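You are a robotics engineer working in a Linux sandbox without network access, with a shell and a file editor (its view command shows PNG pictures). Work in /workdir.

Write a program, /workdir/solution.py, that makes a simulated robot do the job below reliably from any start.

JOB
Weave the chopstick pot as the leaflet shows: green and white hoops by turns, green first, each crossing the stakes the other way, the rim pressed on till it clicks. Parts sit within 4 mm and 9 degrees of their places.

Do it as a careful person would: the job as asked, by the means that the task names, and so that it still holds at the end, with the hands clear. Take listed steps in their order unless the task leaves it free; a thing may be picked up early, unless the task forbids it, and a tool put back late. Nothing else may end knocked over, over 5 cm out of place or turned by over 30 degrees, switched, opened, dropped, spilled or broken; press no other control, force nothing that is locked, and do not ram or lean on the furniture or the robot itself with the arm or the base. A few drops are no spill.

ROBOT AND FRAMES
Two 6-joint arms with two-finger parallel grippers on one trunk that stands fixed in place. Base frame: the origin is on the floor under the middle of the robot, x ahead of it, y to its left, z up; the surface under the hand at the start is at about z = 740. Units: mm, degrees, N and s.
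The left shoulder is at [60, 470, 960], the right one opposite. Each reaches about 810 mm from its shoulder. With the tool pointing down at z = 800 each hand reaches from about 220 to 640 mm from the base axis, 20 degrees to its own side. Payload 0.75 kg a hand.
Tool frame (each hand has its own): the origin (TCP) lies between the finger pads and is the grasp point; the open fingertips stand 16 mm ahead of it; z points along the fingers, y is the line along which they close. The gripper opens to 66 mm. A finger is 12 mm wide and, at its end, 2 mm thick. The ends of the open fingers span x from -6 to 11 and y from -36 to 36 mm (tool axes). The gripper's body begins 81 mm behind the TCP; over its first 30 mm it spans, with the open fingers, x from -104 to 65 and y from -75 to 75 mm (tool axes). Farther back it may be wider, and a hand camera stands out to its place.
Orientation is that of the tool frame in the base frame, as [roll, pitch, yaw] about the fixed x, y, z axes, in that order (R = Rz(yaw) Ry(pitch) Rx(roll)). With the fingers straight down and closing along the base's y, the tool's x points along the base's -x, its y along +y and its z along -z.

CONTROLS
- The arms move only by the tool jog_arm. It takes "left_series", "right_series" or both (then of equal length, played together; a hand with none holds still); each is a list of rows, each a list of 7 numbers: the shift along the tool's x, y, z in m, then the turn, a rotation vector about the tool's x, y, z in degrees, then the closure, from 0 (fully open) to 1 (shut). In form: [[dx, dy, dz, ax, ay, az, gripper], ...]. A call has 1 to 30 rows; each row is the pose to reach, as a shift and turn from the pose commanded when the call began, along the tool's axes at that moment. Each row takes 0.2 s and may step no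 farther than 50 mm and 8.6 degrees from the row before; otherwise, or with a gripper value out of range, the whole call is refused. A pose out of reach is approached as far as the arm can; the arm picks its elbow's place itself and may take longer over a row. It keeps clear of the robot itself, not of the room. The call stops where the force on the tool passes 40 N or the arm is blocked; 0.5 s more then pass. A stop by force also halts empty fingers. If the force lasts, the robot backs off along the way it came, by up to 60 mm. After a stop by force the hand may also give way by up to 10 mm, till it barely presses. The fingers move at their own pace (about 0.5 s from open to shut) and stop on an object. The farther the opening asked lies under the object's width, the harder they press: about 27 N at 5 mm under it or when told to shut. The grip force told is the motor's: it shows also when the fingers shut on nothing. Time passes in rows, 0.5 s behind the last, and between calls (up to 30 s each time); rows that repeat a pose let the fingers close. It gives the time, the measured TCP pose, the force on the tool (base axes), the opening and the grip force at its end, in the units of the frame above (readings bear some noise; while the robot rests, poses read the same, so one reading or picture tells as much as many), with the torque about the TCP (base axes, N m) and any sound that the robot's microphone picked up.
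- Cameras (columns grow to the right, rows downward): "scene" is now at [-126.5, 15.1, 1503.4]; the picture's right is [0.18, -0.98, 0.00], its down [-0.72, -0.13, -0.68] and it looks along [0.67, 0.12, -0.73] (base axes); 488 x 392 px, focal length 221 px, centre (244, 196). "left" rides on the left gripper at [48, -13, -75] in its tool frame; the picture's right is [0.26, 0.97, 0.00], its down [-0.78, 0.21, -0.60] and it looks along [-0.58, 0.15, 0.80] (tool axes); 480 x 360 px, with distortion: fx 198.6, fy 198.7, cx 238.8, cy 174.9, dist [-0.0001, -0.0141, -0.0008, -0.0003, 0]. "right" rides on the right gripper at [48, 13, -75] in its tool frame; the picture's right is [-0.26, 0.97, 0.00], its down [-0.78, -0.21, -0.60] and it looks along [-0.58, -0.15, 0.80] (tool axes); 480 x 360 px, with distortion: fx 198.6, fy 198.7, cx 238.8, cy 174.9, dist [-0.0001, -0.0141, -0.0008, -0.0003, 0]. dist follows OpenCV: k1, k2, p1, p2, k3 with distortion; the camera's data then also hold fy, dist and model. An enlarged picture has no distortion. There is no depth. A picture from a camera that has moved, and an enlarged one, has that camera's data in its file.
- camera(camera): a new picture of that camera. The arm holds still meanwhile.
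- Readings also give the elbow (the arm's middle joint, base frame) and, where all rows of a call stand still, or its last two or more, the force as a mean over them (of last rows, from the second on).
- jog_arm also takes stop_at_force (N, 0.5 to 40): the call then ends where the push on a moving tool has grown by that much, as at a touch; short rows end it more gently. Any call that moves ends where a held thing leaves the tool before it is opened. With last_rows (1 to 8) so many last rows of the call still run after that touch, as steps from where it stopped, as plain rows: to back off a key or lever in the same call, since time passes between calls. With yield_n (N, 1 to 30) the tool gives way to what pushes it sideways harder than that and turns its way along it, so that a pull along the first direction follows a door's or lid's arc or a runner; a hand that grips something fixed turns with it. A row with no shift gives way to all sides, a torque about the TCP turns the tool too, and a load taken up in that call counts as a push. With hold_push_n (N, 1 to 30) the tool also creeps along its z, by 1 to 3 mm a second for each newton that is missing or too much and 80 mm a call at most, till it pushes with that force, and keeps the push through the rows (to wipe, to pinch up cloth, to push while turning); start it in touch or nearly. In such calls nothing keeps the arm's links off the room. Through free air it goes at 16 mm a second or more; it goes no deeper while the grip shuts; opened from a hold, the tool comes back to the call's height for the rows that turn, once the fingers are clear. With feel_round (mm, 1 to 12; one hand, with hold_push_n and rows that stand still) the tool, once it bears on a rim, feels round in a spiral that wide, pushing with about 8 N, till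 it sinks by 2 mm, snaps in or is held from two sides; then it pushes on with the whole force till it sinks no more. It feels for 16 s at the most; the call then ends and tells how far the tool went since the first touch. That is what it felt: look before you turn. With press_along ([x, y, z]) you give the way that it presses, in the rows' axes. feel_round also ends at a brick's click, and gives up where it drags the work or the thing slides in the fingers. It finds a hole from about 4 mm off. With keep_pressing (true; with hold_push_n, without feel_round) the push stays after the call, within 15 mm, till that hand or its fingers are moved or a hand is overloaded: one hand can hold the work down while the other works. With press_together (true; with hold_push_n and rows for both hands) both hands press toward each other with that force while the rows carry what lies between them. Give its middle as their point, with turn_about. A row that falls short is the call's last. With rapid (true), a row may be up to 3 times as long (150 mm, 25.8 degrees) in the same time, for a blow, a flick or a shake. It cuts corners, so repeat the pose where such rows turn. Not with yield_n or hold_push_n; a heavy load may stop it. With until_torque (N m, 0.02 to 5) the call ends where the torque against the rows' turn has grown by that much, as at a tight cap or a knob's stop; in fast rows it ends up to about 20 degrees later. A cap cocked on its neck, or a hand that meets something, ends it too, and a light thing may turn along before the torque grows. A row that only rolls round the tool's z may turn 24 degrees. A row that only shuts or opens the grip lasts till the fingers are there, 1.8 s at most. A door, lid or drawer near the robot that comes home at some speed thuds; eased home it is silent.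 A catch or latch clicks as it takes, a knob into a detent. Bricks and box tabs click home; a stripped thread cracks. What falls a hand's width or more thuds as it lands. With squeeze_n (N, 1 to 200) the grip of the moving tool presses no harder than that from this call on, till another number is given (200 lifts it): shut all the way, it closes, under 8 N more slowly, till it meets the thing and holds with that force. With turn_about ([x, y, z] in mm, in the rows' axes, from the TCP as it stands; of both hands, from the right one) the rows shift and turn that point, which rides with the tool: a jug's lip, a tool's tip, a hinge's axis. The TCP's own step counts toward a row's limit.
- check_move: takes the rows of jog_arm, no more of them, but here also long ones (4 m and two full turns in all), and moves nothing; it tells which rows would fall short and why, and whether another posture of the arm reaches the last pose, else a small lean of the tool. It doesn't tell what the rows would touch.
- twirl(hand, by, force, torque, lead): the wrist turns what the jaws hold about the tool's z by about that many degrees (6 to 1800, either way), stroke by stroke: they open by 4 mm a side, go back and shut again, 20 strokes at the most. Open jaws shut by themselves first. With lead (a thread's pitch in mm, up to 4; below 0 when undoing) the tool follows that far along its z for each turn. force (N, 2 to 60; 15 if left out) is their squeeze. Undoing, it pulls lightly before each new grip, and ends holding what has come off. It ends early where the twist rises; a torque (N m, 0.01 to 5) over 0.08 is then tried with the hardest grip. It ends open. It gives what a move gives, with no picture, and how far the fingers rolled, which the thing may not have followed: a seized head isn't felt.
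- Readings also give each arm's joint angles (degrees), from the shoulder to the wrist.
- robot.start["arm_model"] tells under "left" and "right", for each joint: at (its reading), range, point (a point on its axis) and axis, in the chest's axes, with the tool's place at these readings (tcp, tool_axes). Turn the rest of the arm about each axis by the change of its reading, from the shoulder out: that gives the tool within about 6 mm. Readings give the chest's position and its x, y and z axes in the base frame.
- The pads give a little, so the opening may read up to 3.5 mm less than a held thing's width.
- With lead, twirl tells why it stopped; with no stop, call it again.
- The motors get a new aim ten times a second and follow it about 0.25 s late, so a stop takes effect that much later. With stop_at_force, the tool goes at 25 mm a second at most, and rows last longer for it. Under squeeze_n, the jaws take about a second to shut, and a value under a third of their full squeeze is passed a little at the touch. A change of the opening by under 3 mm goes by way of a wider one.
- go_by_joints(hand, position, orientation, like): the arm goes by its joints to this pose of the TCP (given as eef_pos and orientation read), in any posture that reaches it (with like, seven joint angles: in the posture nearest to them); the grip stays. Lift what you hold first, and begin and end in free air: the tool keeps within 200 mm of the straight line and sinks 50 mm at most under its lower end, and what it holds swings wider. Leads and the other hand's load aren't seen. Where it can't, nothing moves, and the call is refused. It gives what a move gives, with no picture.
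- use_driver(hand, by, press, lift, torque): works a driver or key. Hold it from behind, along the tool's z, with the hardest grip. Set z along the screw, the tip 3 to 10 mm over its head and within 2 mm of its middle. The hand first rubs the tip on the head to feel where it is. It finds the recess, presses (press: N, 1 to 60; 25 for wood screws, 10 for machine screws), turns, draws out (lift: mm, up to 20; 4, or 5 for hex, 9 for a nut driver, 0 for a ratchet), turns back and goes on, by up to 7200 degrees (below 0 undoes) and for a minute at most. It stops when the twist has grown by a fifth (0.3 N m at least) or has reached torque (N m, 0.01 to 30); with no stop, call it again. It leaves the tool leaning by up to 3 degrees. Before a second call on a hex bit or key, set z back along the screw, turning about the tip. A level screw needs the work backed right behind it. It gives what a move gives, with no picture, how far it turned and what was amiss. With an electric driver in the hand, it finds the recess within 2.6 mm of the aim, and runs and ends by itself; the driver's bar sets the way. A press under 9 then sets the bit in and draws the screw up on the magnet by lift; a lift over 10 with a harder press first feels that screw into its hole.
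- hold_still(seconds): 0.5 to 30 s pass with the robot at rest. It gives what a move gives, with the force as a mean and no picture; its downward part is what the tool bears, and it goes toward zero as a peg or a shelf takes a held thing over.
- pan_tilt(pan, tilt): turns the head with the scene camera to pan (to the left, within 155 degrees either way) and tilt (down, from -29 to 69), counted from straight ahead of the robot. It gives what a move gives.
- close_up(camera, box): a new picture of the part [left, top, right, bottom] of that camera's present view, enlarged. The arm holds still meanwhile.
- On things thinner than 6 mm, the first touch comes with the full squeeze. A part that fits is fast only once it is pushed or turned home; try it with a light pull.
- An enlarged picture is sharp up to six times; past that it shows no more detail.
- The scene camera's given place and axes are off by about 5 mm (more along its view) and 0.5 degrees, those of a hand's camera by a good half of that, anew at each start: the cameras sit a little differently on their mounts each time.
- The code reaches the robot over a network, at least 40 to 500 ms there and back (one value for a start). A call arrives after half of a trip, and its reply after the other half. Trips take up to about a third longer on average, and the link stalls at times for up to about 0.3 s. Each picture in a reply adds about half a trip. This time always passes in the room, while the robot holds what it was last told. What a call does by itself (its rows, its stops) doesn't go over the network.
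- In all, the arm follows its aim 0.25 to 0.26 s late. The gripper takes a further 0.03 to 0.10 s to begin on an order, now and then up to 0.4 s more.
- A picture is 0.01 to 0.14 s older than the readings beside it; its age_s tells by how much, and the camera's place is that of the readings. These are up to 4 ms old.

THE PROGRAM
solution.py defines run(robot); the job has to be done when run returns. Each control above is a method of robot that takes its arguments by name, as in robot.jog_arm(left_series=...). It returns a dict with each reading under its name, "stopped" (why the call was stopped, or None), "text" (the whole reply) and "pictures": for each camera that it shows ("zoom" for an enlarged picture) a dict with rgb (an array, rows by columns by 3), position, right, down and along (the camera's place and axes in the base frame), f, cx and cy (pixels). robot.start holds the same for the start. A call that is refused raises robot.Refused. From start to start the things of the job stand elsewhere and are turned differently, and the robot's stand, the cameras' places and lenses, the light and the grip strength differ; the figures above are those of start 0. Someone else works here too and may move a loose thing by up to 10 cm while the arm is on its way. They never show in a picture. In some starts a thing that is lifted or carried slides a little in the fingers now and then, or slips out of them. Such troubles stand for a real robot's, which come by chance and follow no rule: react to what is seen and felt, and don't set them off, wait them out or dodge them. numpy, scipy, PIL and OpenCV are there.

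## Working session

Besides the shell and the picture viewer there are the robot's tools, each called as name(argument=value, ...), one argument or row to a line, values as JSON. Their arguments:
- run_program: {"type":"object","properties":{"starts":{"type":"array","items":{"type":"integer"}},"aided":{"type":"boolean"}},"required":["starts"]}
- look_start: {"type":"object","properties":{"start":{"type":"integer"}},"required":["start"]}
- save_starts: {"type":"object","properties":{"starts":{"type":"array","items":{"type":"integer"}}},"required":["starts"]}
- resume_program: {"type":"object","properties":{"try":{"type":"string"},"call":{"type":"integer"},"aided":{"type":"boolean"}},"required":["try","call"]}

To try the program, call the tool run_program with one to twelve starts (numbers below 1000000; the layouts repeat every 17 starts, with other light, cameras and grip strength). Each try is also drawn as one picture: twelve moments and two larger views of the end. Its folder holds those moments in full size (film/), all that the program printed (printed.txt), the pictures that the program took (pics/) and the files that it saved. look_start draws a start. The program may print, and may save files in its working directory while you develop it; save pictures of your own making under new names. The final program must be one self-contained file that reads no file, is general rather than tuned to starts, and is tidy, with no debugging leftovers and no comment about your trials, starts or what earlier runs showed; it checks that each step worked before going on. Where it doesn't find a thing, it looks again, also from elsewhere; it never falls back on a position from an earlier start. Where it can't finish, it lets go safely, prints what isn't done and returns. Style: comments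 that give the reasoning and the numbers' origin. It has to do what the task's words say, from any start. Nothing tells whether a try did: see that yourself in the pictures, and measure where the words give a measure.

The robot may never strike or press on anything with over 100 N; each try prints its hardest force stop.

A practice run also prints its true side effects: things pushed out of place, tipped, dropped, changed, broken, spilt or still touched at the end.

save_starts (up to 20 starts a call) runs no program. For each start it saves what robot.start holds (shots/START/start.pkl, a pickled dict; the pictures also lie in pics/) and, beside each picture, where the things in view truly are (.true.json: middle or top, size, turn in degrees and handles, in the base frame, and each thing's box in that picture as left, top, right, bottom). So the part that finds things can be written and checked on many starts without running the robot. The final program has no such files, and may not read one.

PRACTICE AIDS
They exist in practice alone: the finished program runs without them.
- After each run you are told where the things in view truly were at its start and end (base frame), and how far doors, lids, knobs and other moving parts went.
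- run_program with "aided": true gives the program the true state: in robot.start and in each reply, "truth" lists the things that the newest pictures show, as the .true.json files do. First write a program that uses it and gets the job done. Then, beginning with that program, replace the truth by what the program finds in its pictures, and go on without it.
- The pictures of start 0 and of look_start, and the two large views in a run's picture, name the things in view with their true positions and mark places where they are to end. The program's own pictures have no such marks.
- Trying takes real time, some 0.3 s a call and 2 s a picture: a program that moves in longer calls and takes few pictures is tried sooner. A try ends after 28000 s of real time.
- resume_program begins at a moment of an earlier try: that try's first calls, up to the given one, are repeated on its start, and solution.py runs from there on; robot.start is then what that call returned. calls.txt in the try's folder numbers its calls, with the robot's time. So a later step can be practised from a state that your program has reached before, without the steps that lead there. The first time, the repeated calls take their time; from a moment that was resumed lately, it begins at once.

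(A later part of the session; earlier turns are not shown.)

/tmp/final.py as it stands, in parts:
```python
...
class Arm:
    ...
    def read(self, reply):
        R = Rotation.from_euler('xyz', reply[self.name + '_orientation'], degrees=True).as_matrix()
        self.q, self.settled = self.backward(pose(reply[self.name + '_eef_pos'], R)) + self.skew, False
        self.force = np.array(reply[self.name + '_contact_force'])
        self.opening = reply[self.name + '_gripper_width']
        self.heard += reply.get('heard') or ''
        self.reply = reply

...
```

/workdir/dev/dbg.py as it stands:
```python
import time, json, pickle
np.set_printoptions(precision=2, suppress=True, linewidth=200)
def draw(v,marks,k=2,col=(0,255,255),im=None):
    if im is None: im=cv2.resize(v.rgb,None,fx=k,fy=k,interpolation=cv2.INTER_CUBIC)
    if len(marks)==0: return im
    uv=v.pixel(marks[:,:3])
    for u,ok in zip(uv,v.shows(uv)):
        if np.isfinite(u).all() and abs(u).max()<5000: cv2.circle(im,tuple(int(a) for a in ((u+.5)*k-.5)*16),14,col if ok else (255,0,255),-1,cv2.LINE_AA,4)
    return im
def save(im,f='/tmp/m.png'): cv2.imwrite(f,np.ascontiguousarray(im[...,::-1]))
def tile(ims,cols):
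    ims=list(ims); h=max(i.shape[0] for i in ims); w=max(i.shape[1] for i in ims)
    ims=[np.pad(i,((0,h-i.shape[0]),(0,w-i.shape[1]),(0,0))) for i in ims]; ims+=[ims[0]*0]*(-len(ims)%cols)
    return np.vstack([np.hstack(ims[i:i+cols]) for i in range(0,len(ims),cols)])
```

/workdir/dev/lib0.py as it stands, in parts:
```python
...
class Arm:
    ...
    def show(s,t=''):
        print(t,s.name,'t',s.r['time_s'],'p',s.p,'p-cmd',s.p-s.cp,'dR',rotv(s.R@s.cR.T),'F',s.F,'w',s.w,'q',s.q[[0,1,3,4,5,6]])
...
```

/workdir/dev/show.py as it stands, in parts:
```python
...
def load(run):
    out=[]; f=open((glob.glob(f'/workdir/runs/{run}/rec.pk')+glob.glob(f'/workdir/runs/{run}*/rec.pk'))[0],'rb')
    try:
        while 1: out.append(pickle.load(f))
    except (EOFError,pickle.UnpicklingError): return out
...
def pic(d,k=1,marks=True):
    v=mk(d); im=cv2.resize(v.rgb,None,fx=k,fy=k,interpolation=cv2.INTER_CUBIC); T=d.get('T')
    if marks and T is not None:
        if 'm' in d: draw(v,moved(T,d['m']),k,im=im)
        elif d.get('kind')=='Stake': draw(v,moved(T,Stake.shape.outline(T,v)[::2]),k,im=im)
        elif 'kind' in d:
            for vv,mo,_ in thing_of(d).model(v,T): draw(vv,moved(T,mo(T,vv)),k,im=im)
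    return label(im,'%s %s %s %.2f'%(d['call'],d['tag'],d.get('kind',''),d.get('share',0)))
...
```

```bash
cd /workdir; cat > /tmp/r.py <<'EOF'
exec(open('/workdir/dev/show.py').read().split("if __name__")[0])
ims=[]
for run,calls in (('027_start33',(591,596,600,654,656)),('027_start40',(747,749,753,810,812))):
    R=load(run)
    ds=[d for d in R if d['call'] in calls and d['tag'] in ('see','held','rim')]+[d for d in R if d['tag']=='rim'][-1:]
    ims+=[pic(d,1.3,d['tag']=='see') for d in ds]
save(tile(ims,3))
EOF
python3 /tmp/r.py; for r in runs/027_*; do echo $r $(grep -c " press " $r/log.txt) $(grep "poised \[" $r/log.txt | tail -1 | cut -c1-60) $(grep " past " $r/log.txt | tail -1| cut -c12-45,70-90) $(grep " seen \[" $r/log.txt | tail -1 | cut -c12-100); done
```

```text
runs/027_start31 1 693 1645 poised [ 0.66 -1.59 16.44 -1.88 -0.48 -0.18] past [-0.79 -2.28 0.01 -0.01 seen [ 1.9 0.6 -6. 0.37 2.15 -0.56] -7.41 -4.56
runs/027_start32 1 614 1325 poised [ 0.21 -1.43 16.33 -2.02 -0.25 -0.12] past [-0.98 1.11 -0. 0. seen [-0.18 -0.21 -5.02 0.13 2.27 -5.34] -6.52 -3.5
runs/027_start33 10 685 1631 poised [-0.18 -1.36 15.76 -1.63 -0.62 0.04] past [-0.26 -1.14 0. 0. seen [-0.66 0.44 -5.26 1.17 0.11 0.62] -6.03 -4.48
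runs/027_start34 1 660 1575 poised [ 1.86 -0.77 17.3 -1.43 -1.47 -0.09] past [-0.66 -2.35 0.01 0. seen [ 0.47 1.14 -7.02 -1.12 -0.61 -1.44] -7.83 -6.21
runs/027_start35 1 813 1704 poised [-1.55 1.25 14.89 1.55 1.1 0.11] past [ 0.08 -0.04 -0. 0. seen [ 0.07 0.84 -4.06 -1.47 -0.81 -5.07] -5.14 -2.97
runs/027_start36 1 719 1534 poised [ 1.17 -0.09 16.34 -0.03 -1.77 -0.12] past [-0.24 -2.22 0. 0. seen [-1.03 0.09 -5.87 0.57 1.34 6.11] -6.78 -4.95
runs/027_start37 1 635 1274 poised [ 0.47 -1.33 16.86 -1.63 -1.23 0.14] past [-3. 1.81 -0. -0. seen [-0.5 0.11 -5.62 -0.7 1.48 -0.7 ] -6.64 -4.59
runs/027_start38 1 748 1523 poised [-1.11 -0.49 14.84 -1.41 1.32 -0.08] past [ 1.38 -1.32 -0. 0. seen [ 0.83 0.62 -4.54 -0.16 2.89 -5.41] -6.42 -2.61
runs/027_start39 2 721 1494 poised [-1.07 -0.03 16.57 -0.45 1.91 -0. ] past [-0.85 -1.94 -0. 0. seen [ 1.07 0.25 -2.97 -0.49 -0.52 -2.39] -3.45 -2.5
runs/027_start40 10 847 1677 poised [ 1.24 0.43 14.2 -0.4 -1.38 0.16] past [ 0.53 -0.33 -0. 0. seen [ 1.11 -0.27 -3.04 -0.21 0.43 2.75] -3.33 -2.74
runs/027_start41 1 711 1573 poised [ 0.77 -0.97 14.77 -1.63 -0.78 0.02] past [-1.77 2.76 -0.01 0. seen [-0.17 -0.33 -5.43 0.74 0.65 4.52] -6.07 -4.78
runs/027_start42 1 737 1599 poised [ 1.16 -0.99 16.76 -1.28 -1.87 0.08] past [ 0.41 0.07 0. 0. seen [-1.4 1.27 -4.17 -1.57 -0.24 4.16] -5.21 -3.12
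```

View /tmp/m.png

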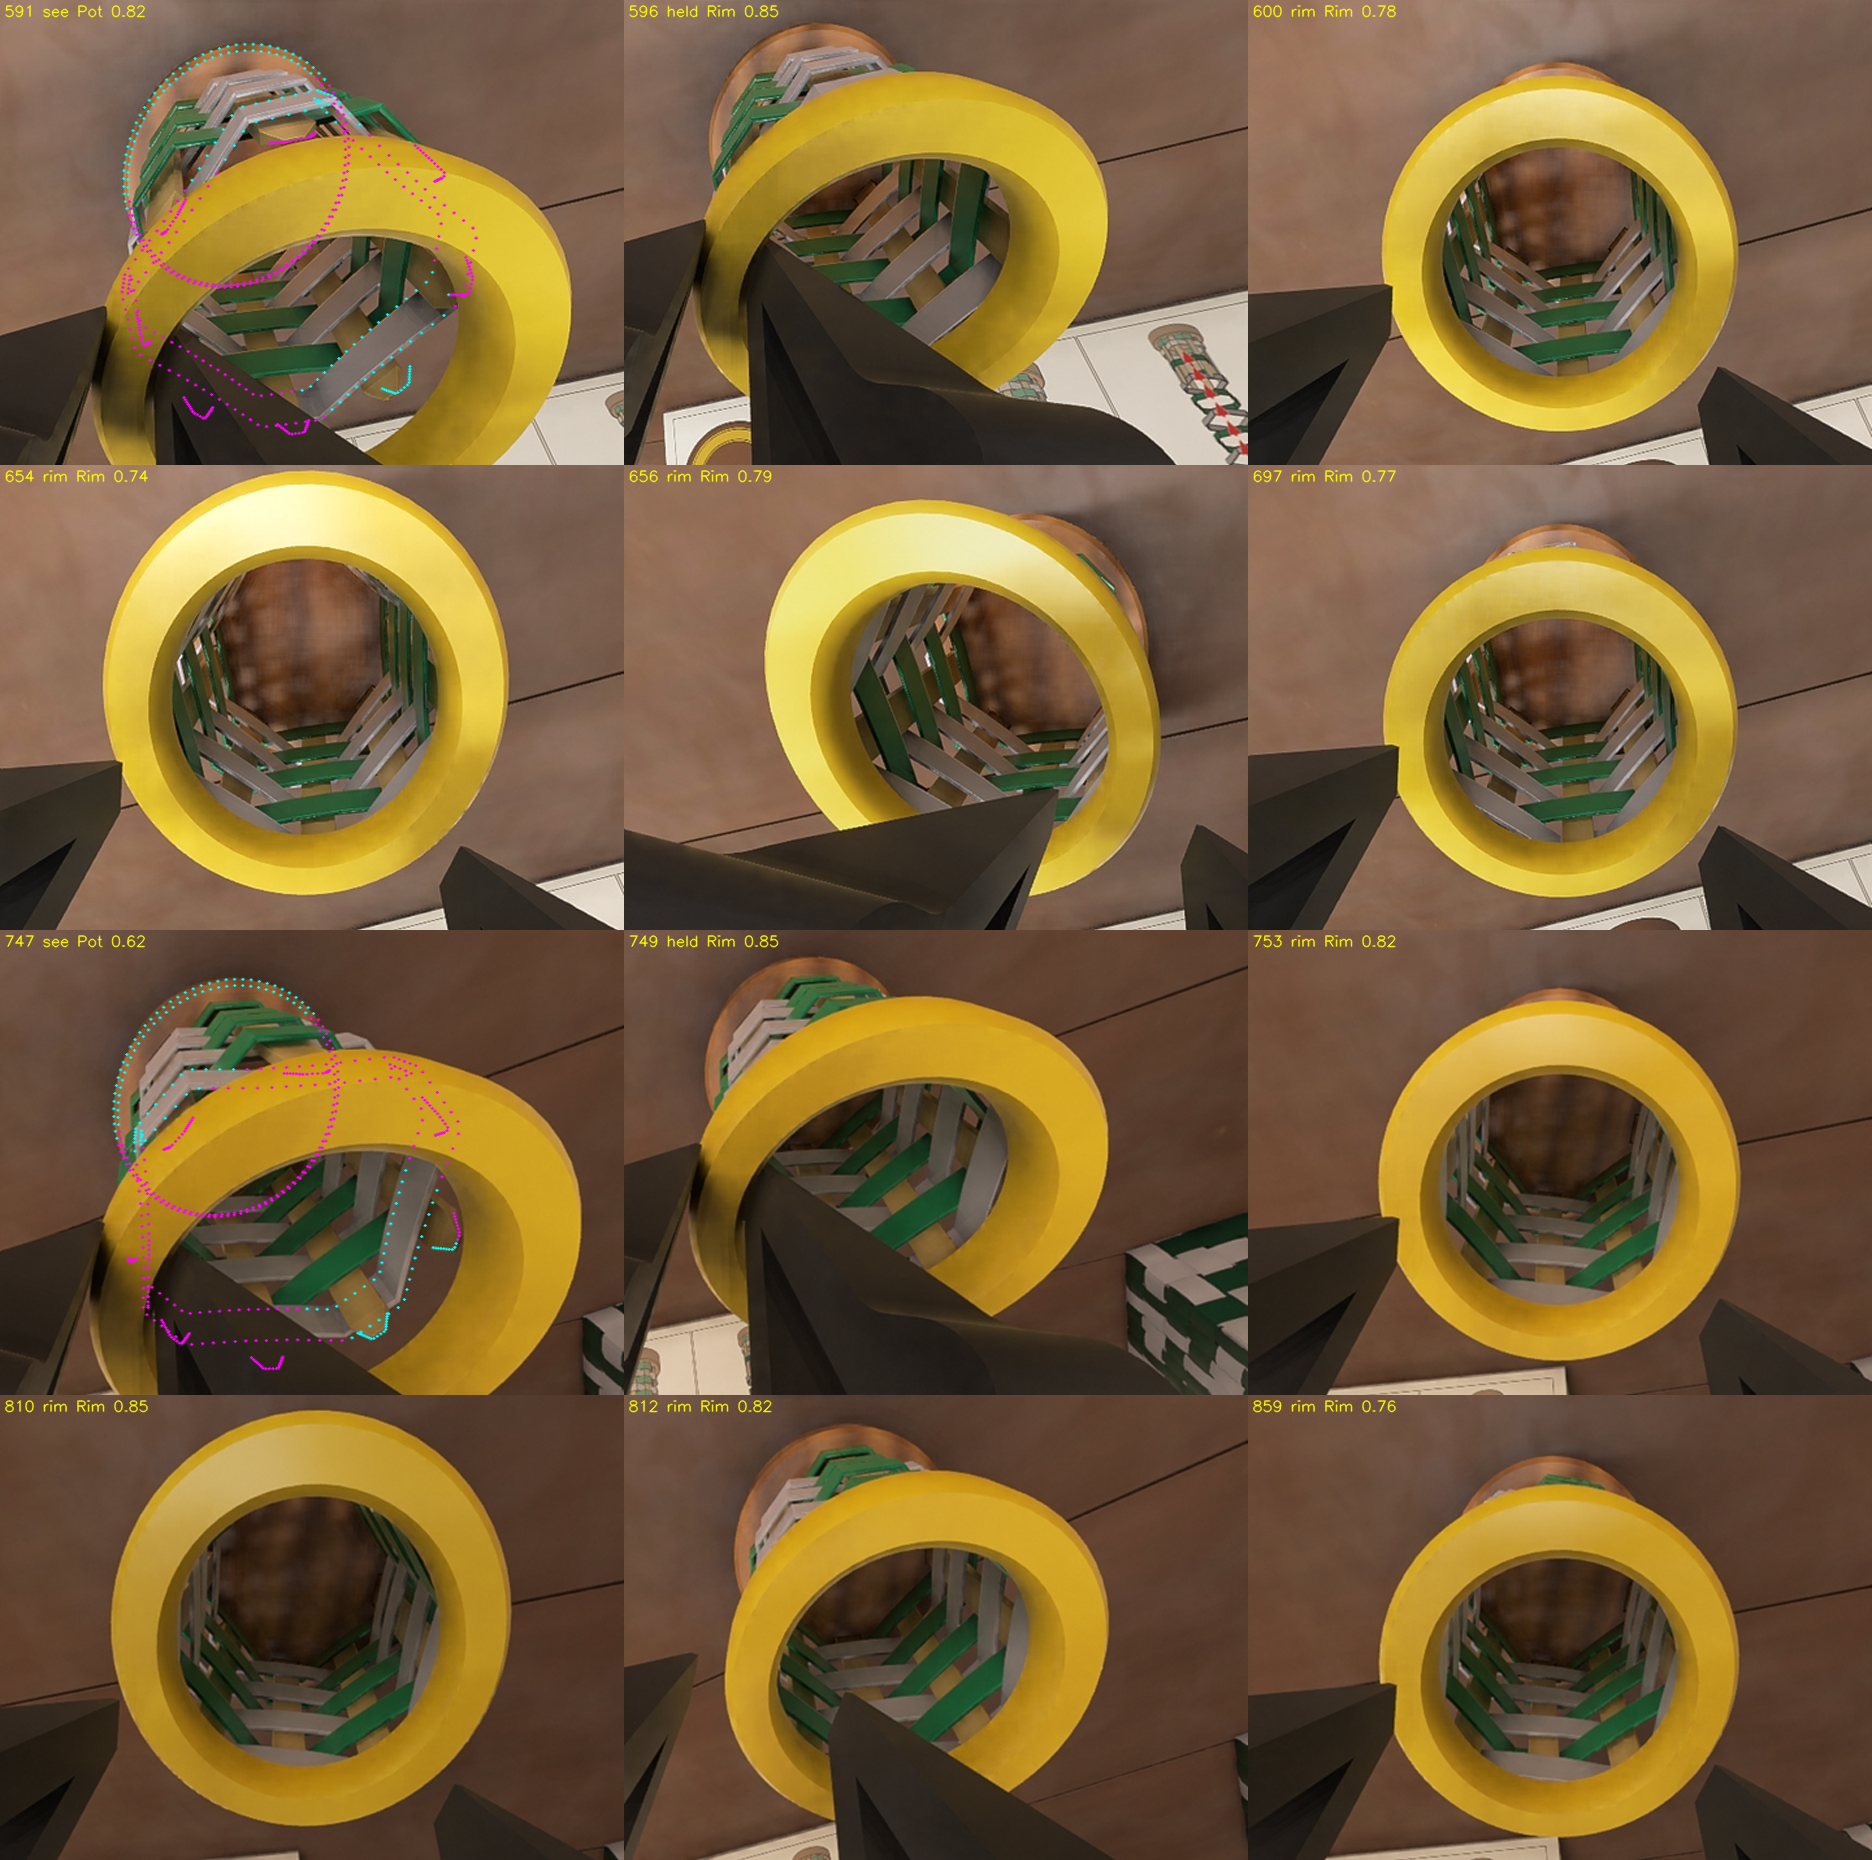

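```bash
cd /workdir && ls && cat final.sh && ./final.sh /tmp/x.py && wc -l /tmp/x.py && sed -n 1,420p /tmp/x.py
```

```text
__pycache__
build.sh
dev
final.sh
pics
runs
shots
solution.py
src
start0
#!/bin/bash
cd /workdir
python3 - "${1:-solution.py}" <<'PY'
import re,sys
parts=[open(f'src/{f}.py').read() for f in ('a_geom','b_view','c_arm','d_parts','e_job')]
parts=['\n'.join(l[:-4] if l.endswith('  #F') else l for l in p.split('\n') if not l.endswith('#D')).strip('\n') for p in parts]
s=open('src/head.txt').read()+'\n\n\n'.join(parts)+'\n'
s=re.sub(r'\n\n\n+( +\S)',r'\n\n\1',s)
open(sys.argv[1],'w').write(s)
PY
python3 -m py_compile "${1:-solution.py}" && python3 dev/undef.py "${1:-solution.py}" | grep -v "unused local"
grep -n "log(\|rec(\|note(\|#D\|#F\|checkpoint\|truth" "${1:-solution.py}"; wc -l "${1:-solution.py}"
unused def run
212:        log = np.log(cv2.GaussianBlur(self.rgb.astype(np.float32), (0, 0), .8) + 12)
1863 /tmp/x.py
1863 /tmp/x.py
"""Weaves the chopstick pot: eight stakes into the foot, green and white hoops by turns, then the rim.

The arms' readings are off by several millimetres and degrees, and a slot takes a stake from only
1.1 mm off. So every part is measured by laying its outline onto an enlarged picture of a hand
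camera, and each such sighting also corrects the arm's readings. The work goes in steps that
check their own result; a step that fails raises a Trouble, and the next ones put it right.
"""
import copy
import itertools
from collections import namedtuple

import cv2
import numpy as np
from scipy.spatial.transform import Rotation


class Trouble(Exception):
    """A check failed: the step has to be tried anew."""


class Slip(Trouble):
    """The fingers no longer hold what they took."""


class Lost(Trouble):
    """A thing isn't where it was. If none is named, the whole table has to be looked over again."""

    def __init__(self, message, thing=None):
        super().__init__(message)
        self.thing = thing


# ---------------------------------------------------------------- geometry
# Units are mm and degrees. A pose is a 4 x 4 matrix.

def rot(v):
    return cv2.Rodrigues(np.radians(np.array(v, float)))[0]


def rotvec(R):
    return Rotation.from_matrix(R).as_rotvec(degrees=True)


def pose(p=(0, 0, 0), R=np.eye(3)):
    T = np.eye(4)
    T[:3, :3], T[:3, 3] = R, p
    return T


def spin(angle):
    return pose(R=rot([0, 0, angle]))


def inv(T):
    return pose(-T[:3, :3].T @ T[:3, 3], T[:3, :3].T)


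def app(T, points):
    return np.asarray(points, float) @ T[:3, :3].T + T[:3, 3]


def bump(T, x):
    """T shifted by x[:3] and turned by x[3:] along its own axes."""
    return T @ pose(x[:3], rot(x[3:6]))


def six(T):
    return np.r_[T[:3, 3], rotvec(T[:3, :3])]


def raised(T, dz):
    return pose([0, 0, dz]) @ T


def norm(v):
    return np.linalg.norm(v, axis=-1)


def unit(v):
    return v / (norm(v)[..., None] + 1e-9)


def heading(v):
    return np.degrees(np.arctan2(v[1], v[0]))


def way(angle):
    return rot([0, 0, angle])[:, 0]


def wrap(angle, period=360):
    return (angle + period / 2) % period - period / 2


def level(xy, z, yaw=0):
    return pose([xy[0], xy[1], z]) @ spin(yaw)


def down(yaw, lean=0):
    """Fingers down with the tool's x toward yaw, then leant toward its x."""
    return rot([0, 0, yaw]) @ np.diag([1., -1, -1]) @ rot([0, lean, 0])


def upright(T):
    return level(T[:2, 3], T[2, 3], heading(T[:3, 0]))


def tilt(T):
    return np.degrees(np.arccos(np.clip(T[2, 2], -1, 1)))


def apart(A, B):
    """Distance between two poses as seen from above."""
    return norm(A[:2, 3] - B[:2, 3])


def off_line(points, a, b):
    """Distance of points from the segment between a and b."""
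    t = np.clip((points - a) @ (b - a) / ((b - a) @ (b - a) + 1e-9), 0, 1)
    return norm(points - a - t[..., None] * (b - a))


def nudges(*ranges):
    """All small poses from (half range, step) for each of x, y, z and the turns about them."""
    ranges = [r or (0, 1) for r in ranges + (None,) * (6 - len(ranges))]
    steps = [np.arange(-(half // step), half // step + 1) * step for half, step in ranges]
    return np.array([bump(np.eye(4), x) for x in itertools.product(*steps)])


def slope_of(function, x):
    value = function(x)
    return value, np.stack([(function(x + d) - value) / .001 for d in .001 * np.eye(len(x))], 1)


# ---------------------------------------------------------------- shapes

class Shape:
    """A solid lofted through rings of corners, each anticlockwise from above.

    The rings run up its outside; a hollow solid goes on down its inside.
    """

    def __init__(self, rings, hollow=False, spacing=3.):
        self.rings, self.corners = len(rings), np.vstack(rings)
        index = np.arange(len(self.corners)).reshape(len(rings), -1)
        pairs = list(zip(index, np.roll(index, -1, 0)))
        faces = [[a[i - 1], a[i], b[i], b[i - 1]]
                 for a, b in (pairs if hollow else pairs[:-1]) for i in range(len(a))]
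        self.faces = np.array(faces if hollow else faces + [index[0][::-1], index[-1]])
        quads = self.corners[self.faces]
        self.middles = quads.mean(1)
        self.normals = np.cross(quads[:, 2] - quads[:, 0], quads[:, 3] - quads[:, 1])
        owner = {(f[i - 1], f[i]): k for k, f in enumerate(self.faces) for i in range(4)}
        marks, sides = [], []
        for (i, j), k in owner.items():
            a, b = self.corners[i], self.corners[j]
            marks.append(line(a, b, max(1, round(norm(b - a) / spacing))))
            sides += [(k, owner[j, i])] * len(marks[-1])
        self.marks, self.sides = np.vstack(marks), np.array(sides)

    def outline(self, T, view):
        """Marks along the silhouette, running so that the solid is on their left."""
        facing = ((app(inv(T), view.place) - self.middles) * self.normals).sum(1) > 0
        return self.marks[facing[self.sides[:, 0]] & ~facing[self.sides[:, 1]]]


def line(a, b, count):
    """Marks (place and direction) spread along an edge."""
    a, b = np.array(a, float), np.array(b, float)
    t = (np.arange(count)[:, None] + .5) / count
    return np.c_[a + (b - a) * t, np.tile(unit(b - a), (count, 1))]


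def loop(corners, spacing):
    return np.vstack([line(a, b, max(1, round(norm(b - a) / spacing)))
                      for a, b in zip(np.roll(corners, 1, 0), corners)])


def moved(T, marks):
    return np.c_[app(T, marks[:, :3]), marks[:, 3:] @ T[:3, :3].T]


def circle(radius, z, count=48):
    return np.array([radius * way(a) + [0, 0, z] for a in np.arange(count) * 360 / count])


def box(x, y, z):
    return np.array([[x, -y, z], [x, y, z], [-x, y, z], [-x, -y, z]], float)


def hoop_ring(offset, z, outer=41.5, inner=34.5, long=8.5, short=7.5):
    """A hoop's 16 corners: flats outside and inside the stakes by turns, joined by slants."""
    flats = [(outer, long, 0), (inner, short, 45)]
    mid = np.array([rot([0, 0, 90 * k + turn]) @ [r, side * half, z]
                    for k in range(4) for r, half, turn in flats for side in (-1, 1)])
    out = np.cross(unit(mid - np.roll(mid, 1, 0)), [0, 0, 1])
    mitre = out + np.roll(out, -1, 0)
    return mid + offset * mitre / (mitre * out).sum(1)[:, None]


# ---------------------------------------------------------------- pictures

class View:
    """A picture without distortion, and the pose of its camera."""

    def __init__(self, picture):
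        self.rgb = picture['rgb']
        self.f, self.centre = picture['f'], np.array([picture['cx'], picture['cy']]) - .5
        u, _, v = np.linalg.svd(np.c_[picture['right'], picture['down'], picture['along']])
        self.pose = pose(picture['position'], u @ v)
        # In logarithms, light and colour cast only add a constant; 12 tames the dark grain.
        log = np.log(cv2.GaussianBlur(self.rgb.astype(np.float32), (0, 0), .8) + 12)
        # A fourth channel is zero on all kinds of wood, and grows toward green.
        self.log = np.dstack([log, np.maximum(log[..., 1] - log[..., 0] + .2, 0)])
        self.hidden = np.zeros(self.rgb.shape[:2], np.uint8)

    @property
    def place(self):
        return self.pose[:3, 3]

    def pixel(self, points):
        c = (np.asarray(points, float) - self.place) @ self.pose[:3, :3]
        return self.centre + self.f * c[..., :2] / np.maximum(c[..., 2:], 1)

    def at(self, image, uv):
        grid = np.clip(uv, -9, 9999).astype(np.float32).reshape(len(uv), -1, 2)
        values = cv2.remap(image, grid, None, cv2.INTER_LINEAR, borderMode=cv2.BORDER_REPLICATE)
        return values.reshape(uv.shape[:-1] + image.shape[2:])

    def shows(self, uv):
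        inside = (uv > 2).all(-1) & (uv < np.array(self.hidden.shape[::-1]) - 3).all(-1)
        return inside & (self.at(self.hidden, uv) == 0)

    def across(self, marks):
        """The marks' pixels and the directions to their left."""
        uv = self.pixel(marks[:, :3])
        along = unit(self.pixel(marks[:, :3] + .1 * marks[:, 3:]) - uv)
        return uv, np.c_[along[:, 1], -along[:, 0]]

    def edges(self, marks, reach, tone):
        """For each mark the best edge within reach pixels: its pixel, normal and weight.

        Only edges count at which the tone (weights of the log channels) rises to the left.
        """
        uv, normal = self.across(marks)
        steps = np.arange(-reach - 1, reach + 1.01, .5)
        probes = uv[:, None] + normal[:, None] * steps[:, None]
        profile = sum(self.at(self.log, probes + normal[:, None, ::-1] * [side, -side])
                      for side in (-1.5, 0, 1.5)) / 3
        slope = (profile[:, 2:] - profile[:, :-2]) @ tone
        before, here, after = slope[:, :-2], slope[:, 1:-1], slope[:, 2:]
        steps = steps[2:-2]
        # A slope of .02 a pixel is the grain's, one of .1 is a clear edge.
        clear = np.minimum(here / .1, 1) * ((here >= after) & (here > before) & (here > .02))
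        best = np.arange(len(uv)), (clear * np.exp(-1.4 * (steps / reach) ** 2)).argmax(1)
        bend = np.minimum(before[best] - 2 * here[best] + after[best], -1e-6)
        offset = steps[best[1]] + np.clip(.25 * (before[best] - after[best]) / bend, -.5, .5)
        return uv + normal * offset[:, None], normal, clear[best] * self.shows(uv)

    def contrast(self, marks, poses, tone, width):
        """For each pose, how much the tone rises across the marks, over width mm a side."""
        image = self.log @ np.float32(tone)
        middle = moved(poses[len(poses) // 2], marks)
        normal = self.across(middle)[1] * np.maximum(width * self.f / norm(middle[:, :3] - self.place), 1.5)[:, None]
        uv = self.pixel(np.einsum('kij,nj->kni', poses[:, :3, :3], marks[:, :3]) + poses[:, None, :3, 3])
        rise = self.at(image, uv + normal) - self.at(image, uv - normal)
        return (np.clip(rise, -.4, .4) * self.shows(uv)).sum(1)

    def behind(self, solids):
        """The same picture, with what lies behind the hulls of these point sets left out."""
        view = copy.copy(self)
        view.hidden = self.hidden.copy()
        for points in solids:
            hull = cv2.convexHull(np.clip(self.pixel(points), -9999, 9999).astype(np.int32))
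            cv2.fillConvexPoly(view.hidden, hull, 1)
            cv2.polylines(view.hidden, [hull], True, 1, 7)
        return view

    def search(self, thing, middle, half, cell=2.5):
        """Rough (score, pose) of such things on the table within half of middle, best first.

        The picture is laid flat at the thing's height. Each of its spokes asks that the tone
        stands out at a first point against the others, and that those are bare table.
        """
        pad, count = int(abs(thing.spokes).max() / cell) + 1, int(half / cell)
        steps = np.arange(-count - pad, count + pad + .9, .5) * cell
        uv = self.pixel(np.stack(np.broadcast_arrays(
            middle[0] + steps[:, None], middle[1] + steps, thing.top), -1))
        flat, seen = self.at(self.log, uv), self.shows(uv)[::2, ::2]
        tone = flat @ np.float32(thing.hue)
        size = 2 * round(2 * thing.slack / cell) + 1
        on = cv2.dilate(tone, cv2.getStructuringElement(cv2.MORPH_ELLIPSE, (size, size)))[::2, ::2]
        # The table's sheen lifts its log green by up to .3; the leaflet's paper lies .7 above.
        bright = flat[..., 1] > np.percentile(self.log[self.hidden == 0, 1], 30) + .5
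        off = (tone + bright)[::2, ::2]
        scores = []
        for yaw in thing.headings:
            total = 0
            for spoke in np.rint(thing.spokes @ rot([0, 0, yaw])[:2, :2].T / cell).astype(int) + pad:
                first, *others = [np.s_[i:i + 2 * count + 1, j:j + 2 * count + 1] for i, j in spoke]
                rise = (on[first] - np.max([off[part] for part in others], 0)) / thing.rise
                total += np.tanh(4 * rise - 1.3) * (seen[first] & seen[others[0]])
            scores.append(cv2.blur(np.float32(total) / len(thing.spokes), (3, 3)))
        score, turn = np.max(scores, 0), np.argmax(scores, 0)
        found = []
        while score.max() > .3:
            i, j = np.unravel_index(score.argmax(), score.shape)
            xy = middle[:2] + (np.array([i, j]) - count) * cell
            found.append((score[i, j], level(xy, thing.top, thing.headings[turn[i, j]])))
            cv2.circle(score, (int(j), int(i)), int(60 / cell), 0, -1)
        return found


# A model is a list of (view, marks_of, tone); marks_of(pose, view) gives marks in its frame.
Sighting = namedtuple('Sighting', 'pose share shown doubt')


def scan(model, starts, shifts, width):
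    """Of all starts, each with all shifts, the pose whose outline has the most contrast."""
    tried = []
    for T in starts:
        values = sum(view.contrast(marks_of(T, view), T @ shifts, tone, width) for view, marks_of, tone in model)
        tried.append((values.max(), T @ shifts[values.argmax()]))
    return max(tried, key=lambda pair: pair[0])[1]


def best_of(sightings):
    """The one with the most marks on edges; by its share alone, a pose would gain by hiding marks."""
    return max(sightings, key=lambda seen: seen.share * seen.shown)


def fit(model, start, spread, reaches=(6, 5, 4, 3, 2, 2, 1.5)):
    """Lays a model onto the edges in pictures, the search narrowing through reaches (pixels).

    spread tells how far it may shift and turn from start along its own axes. Gives the pose,
    the share of the marks in view that lie on an edge, the share in view, and the pose's covariance.
    """
    x = np.zeros(6)
    prior = np.diag(1 / np.array(spread, float) ** 2)
    for reach in reaches:
        T = bump(start, x)
        views, marks = [part[0] for part in model], [marks_of(T, view) for view, marks_of, _ in model]
        found = [view.edges(moved(T, m), reach, tone) for (view, _, tone), m in zip(model, marks)]
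        clear = np.concatenate([weight for _, _, weight in found])

        def gaps(x):
            T = bump(start, x)
            return np.concatenate([((view.pixel(app(T, m[:, :3])) - uv) * normal).sum(1)
                                   for view, m, (uv, normal, _) in zip(views, marks, found)])

        gap, slopes = slope_of(gaps, x)
        step = np.zeros(6)
        for _ in range(4):
            weight = clear / (1 + ((gap + slopes @ step) / (.25 * reach)) ** 2)
            known = slopes.T @ (slopes * weight[:, None])
            step = -np.linalg.solve(known + prior, slopes.T @ (weight * gap) + prior @ x)
        x = x + step
    hits = ((clear > 0) & (abs(gap + slopes @ step) < 1.2)).sum()
    shown = sum(view.shows(view.pixel(app(T, m[:, :3]))).sum() for view, m in zip(views, marks))
    # Neighbouring marks err alike, so they count half; the .001 keeps a ring's turn finite.
    return Sighting(bump(start, x), hits / max(shown, 30), shown / len(gap),
                    np.linalg.inv(known / 2 + .001 * np.eye(6)))


# ---------------------------------------------------------------- arms

# Links, from robot.start["arm_model"]: shoulder to elbow, elbow to wrist, wrist to TCP.
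UPPER, FORE, HAND = 305.9, 300., 199.8
# The middle of the fingertips. This and the finger's shape are from the hand cameras' pictures.
TIP = np.array([3., 0, 16])
# Their corner on the camera's side, which touches first when the hand leans out.
HEEL = np.array([7.9, 0, 16])
# A finger: corners (x, y from its pad outward, z) of the wedge and of the knuckle behind it.
FINGER = [np.array([[x, y, z] for xs, ys, z in part for x in xs for y in ys], float) for part in (
    [((-3, 9), (-.5, 4), 17), ((-25, 19), (-.5, 25), -34)],
    [((-40, 19), (0, 25), -34), ((-45, 28), (5, 27), -43), ((-45, 28), (5, 30), -62)])]
# The edges of its outline: the back, the end and the lower side.
FINGER_EDGES = np.vstack([line([7.9, 3.3, 16], [13.7, 15.1, -12], 14), line([-1.65, .35, 16], [7.9, .35, 16], 12),
                          line([-11.6, 3, -12], [-1.65, .35, 16], 14)])
# Corners of the gripper's body, from the task's figures, and of its camera.
BODY = np.array([[x, side * y, z] for x, y, z in ((-104, 75, -81), (65, 75, -81), (80, 35, -56)) for side in (-1, 1)], float)
TABLE = 740
# x and z of the front edge of the robot's own deck, from check_move.
DECK = 160, 890
SHOULDER = np.eye(6)[1]


def clearance(T, opening, points):
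    """How far the hand at pose T stays off these points, and its body off the table and the robot's own deck."""
    x, y, z = app(inv(T), points).T
    half = opening / 2
    behind, ahead, aside = (np.interp(z, [-81, -80, -56, -55, -35, -34, 17], sizes) for sizes in (
        [104, 45, 45, 45, 45, 25, 3], [80, 80, 80, 28, 28, 19, 9], [75, *[half + 30] * 4, half + 25, half + 4]))
    body = app(T, BODY)
    return min(np.max([-behind - x, x - ahead, abs(y) - aside, z - 17], 0).min(), body[:, 2].min() - TABLE,
               np.maximum(body[:, 0] - DECK[0], body[:, 2] - DECK[1]).min())


class Arm:
    """One arm with its camera, made to go where it is told to within a millimetre.

    Joints are counted as waist, shoulder, elbow, roll, wrist and spin. Two things stand
    between a command and the tool. Friction leaves each joint behind its aim by an amount
    that depends on the way it last moved (lag); the aims are led by that much. And the
    readings are off by some degrees (errors); pictures of level things show by how much.
    """

    def __init__(self, robot, name):
        self.robot, self.name = robot, name
        self.side = 1 if name == 'left' else -1
        self.shoulder = np.array([60, 470 * self.side, 960.])
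        # The camera's told place and the told pose differ by up to a millimetre; skew makes them agree.
        self.heard, self.skew = '', np.zeros(6)
        self.read(robot.start)
        self.aim, self.closure = self.forward(self.q), 0.
        first = View(robot.start['pictures'][name])
        self.lens = first.f, first.centre
        self.mount = self.told_mount = inv(self.aim) @ first.pose
        # Reading minus aim after moving up (first row) and down; refined with every move.
        self.lag = np.array([[-.15, -.2, 0, -.15, -.2, -.3], [.15, 2., .85, .15, .1, .3]])
```

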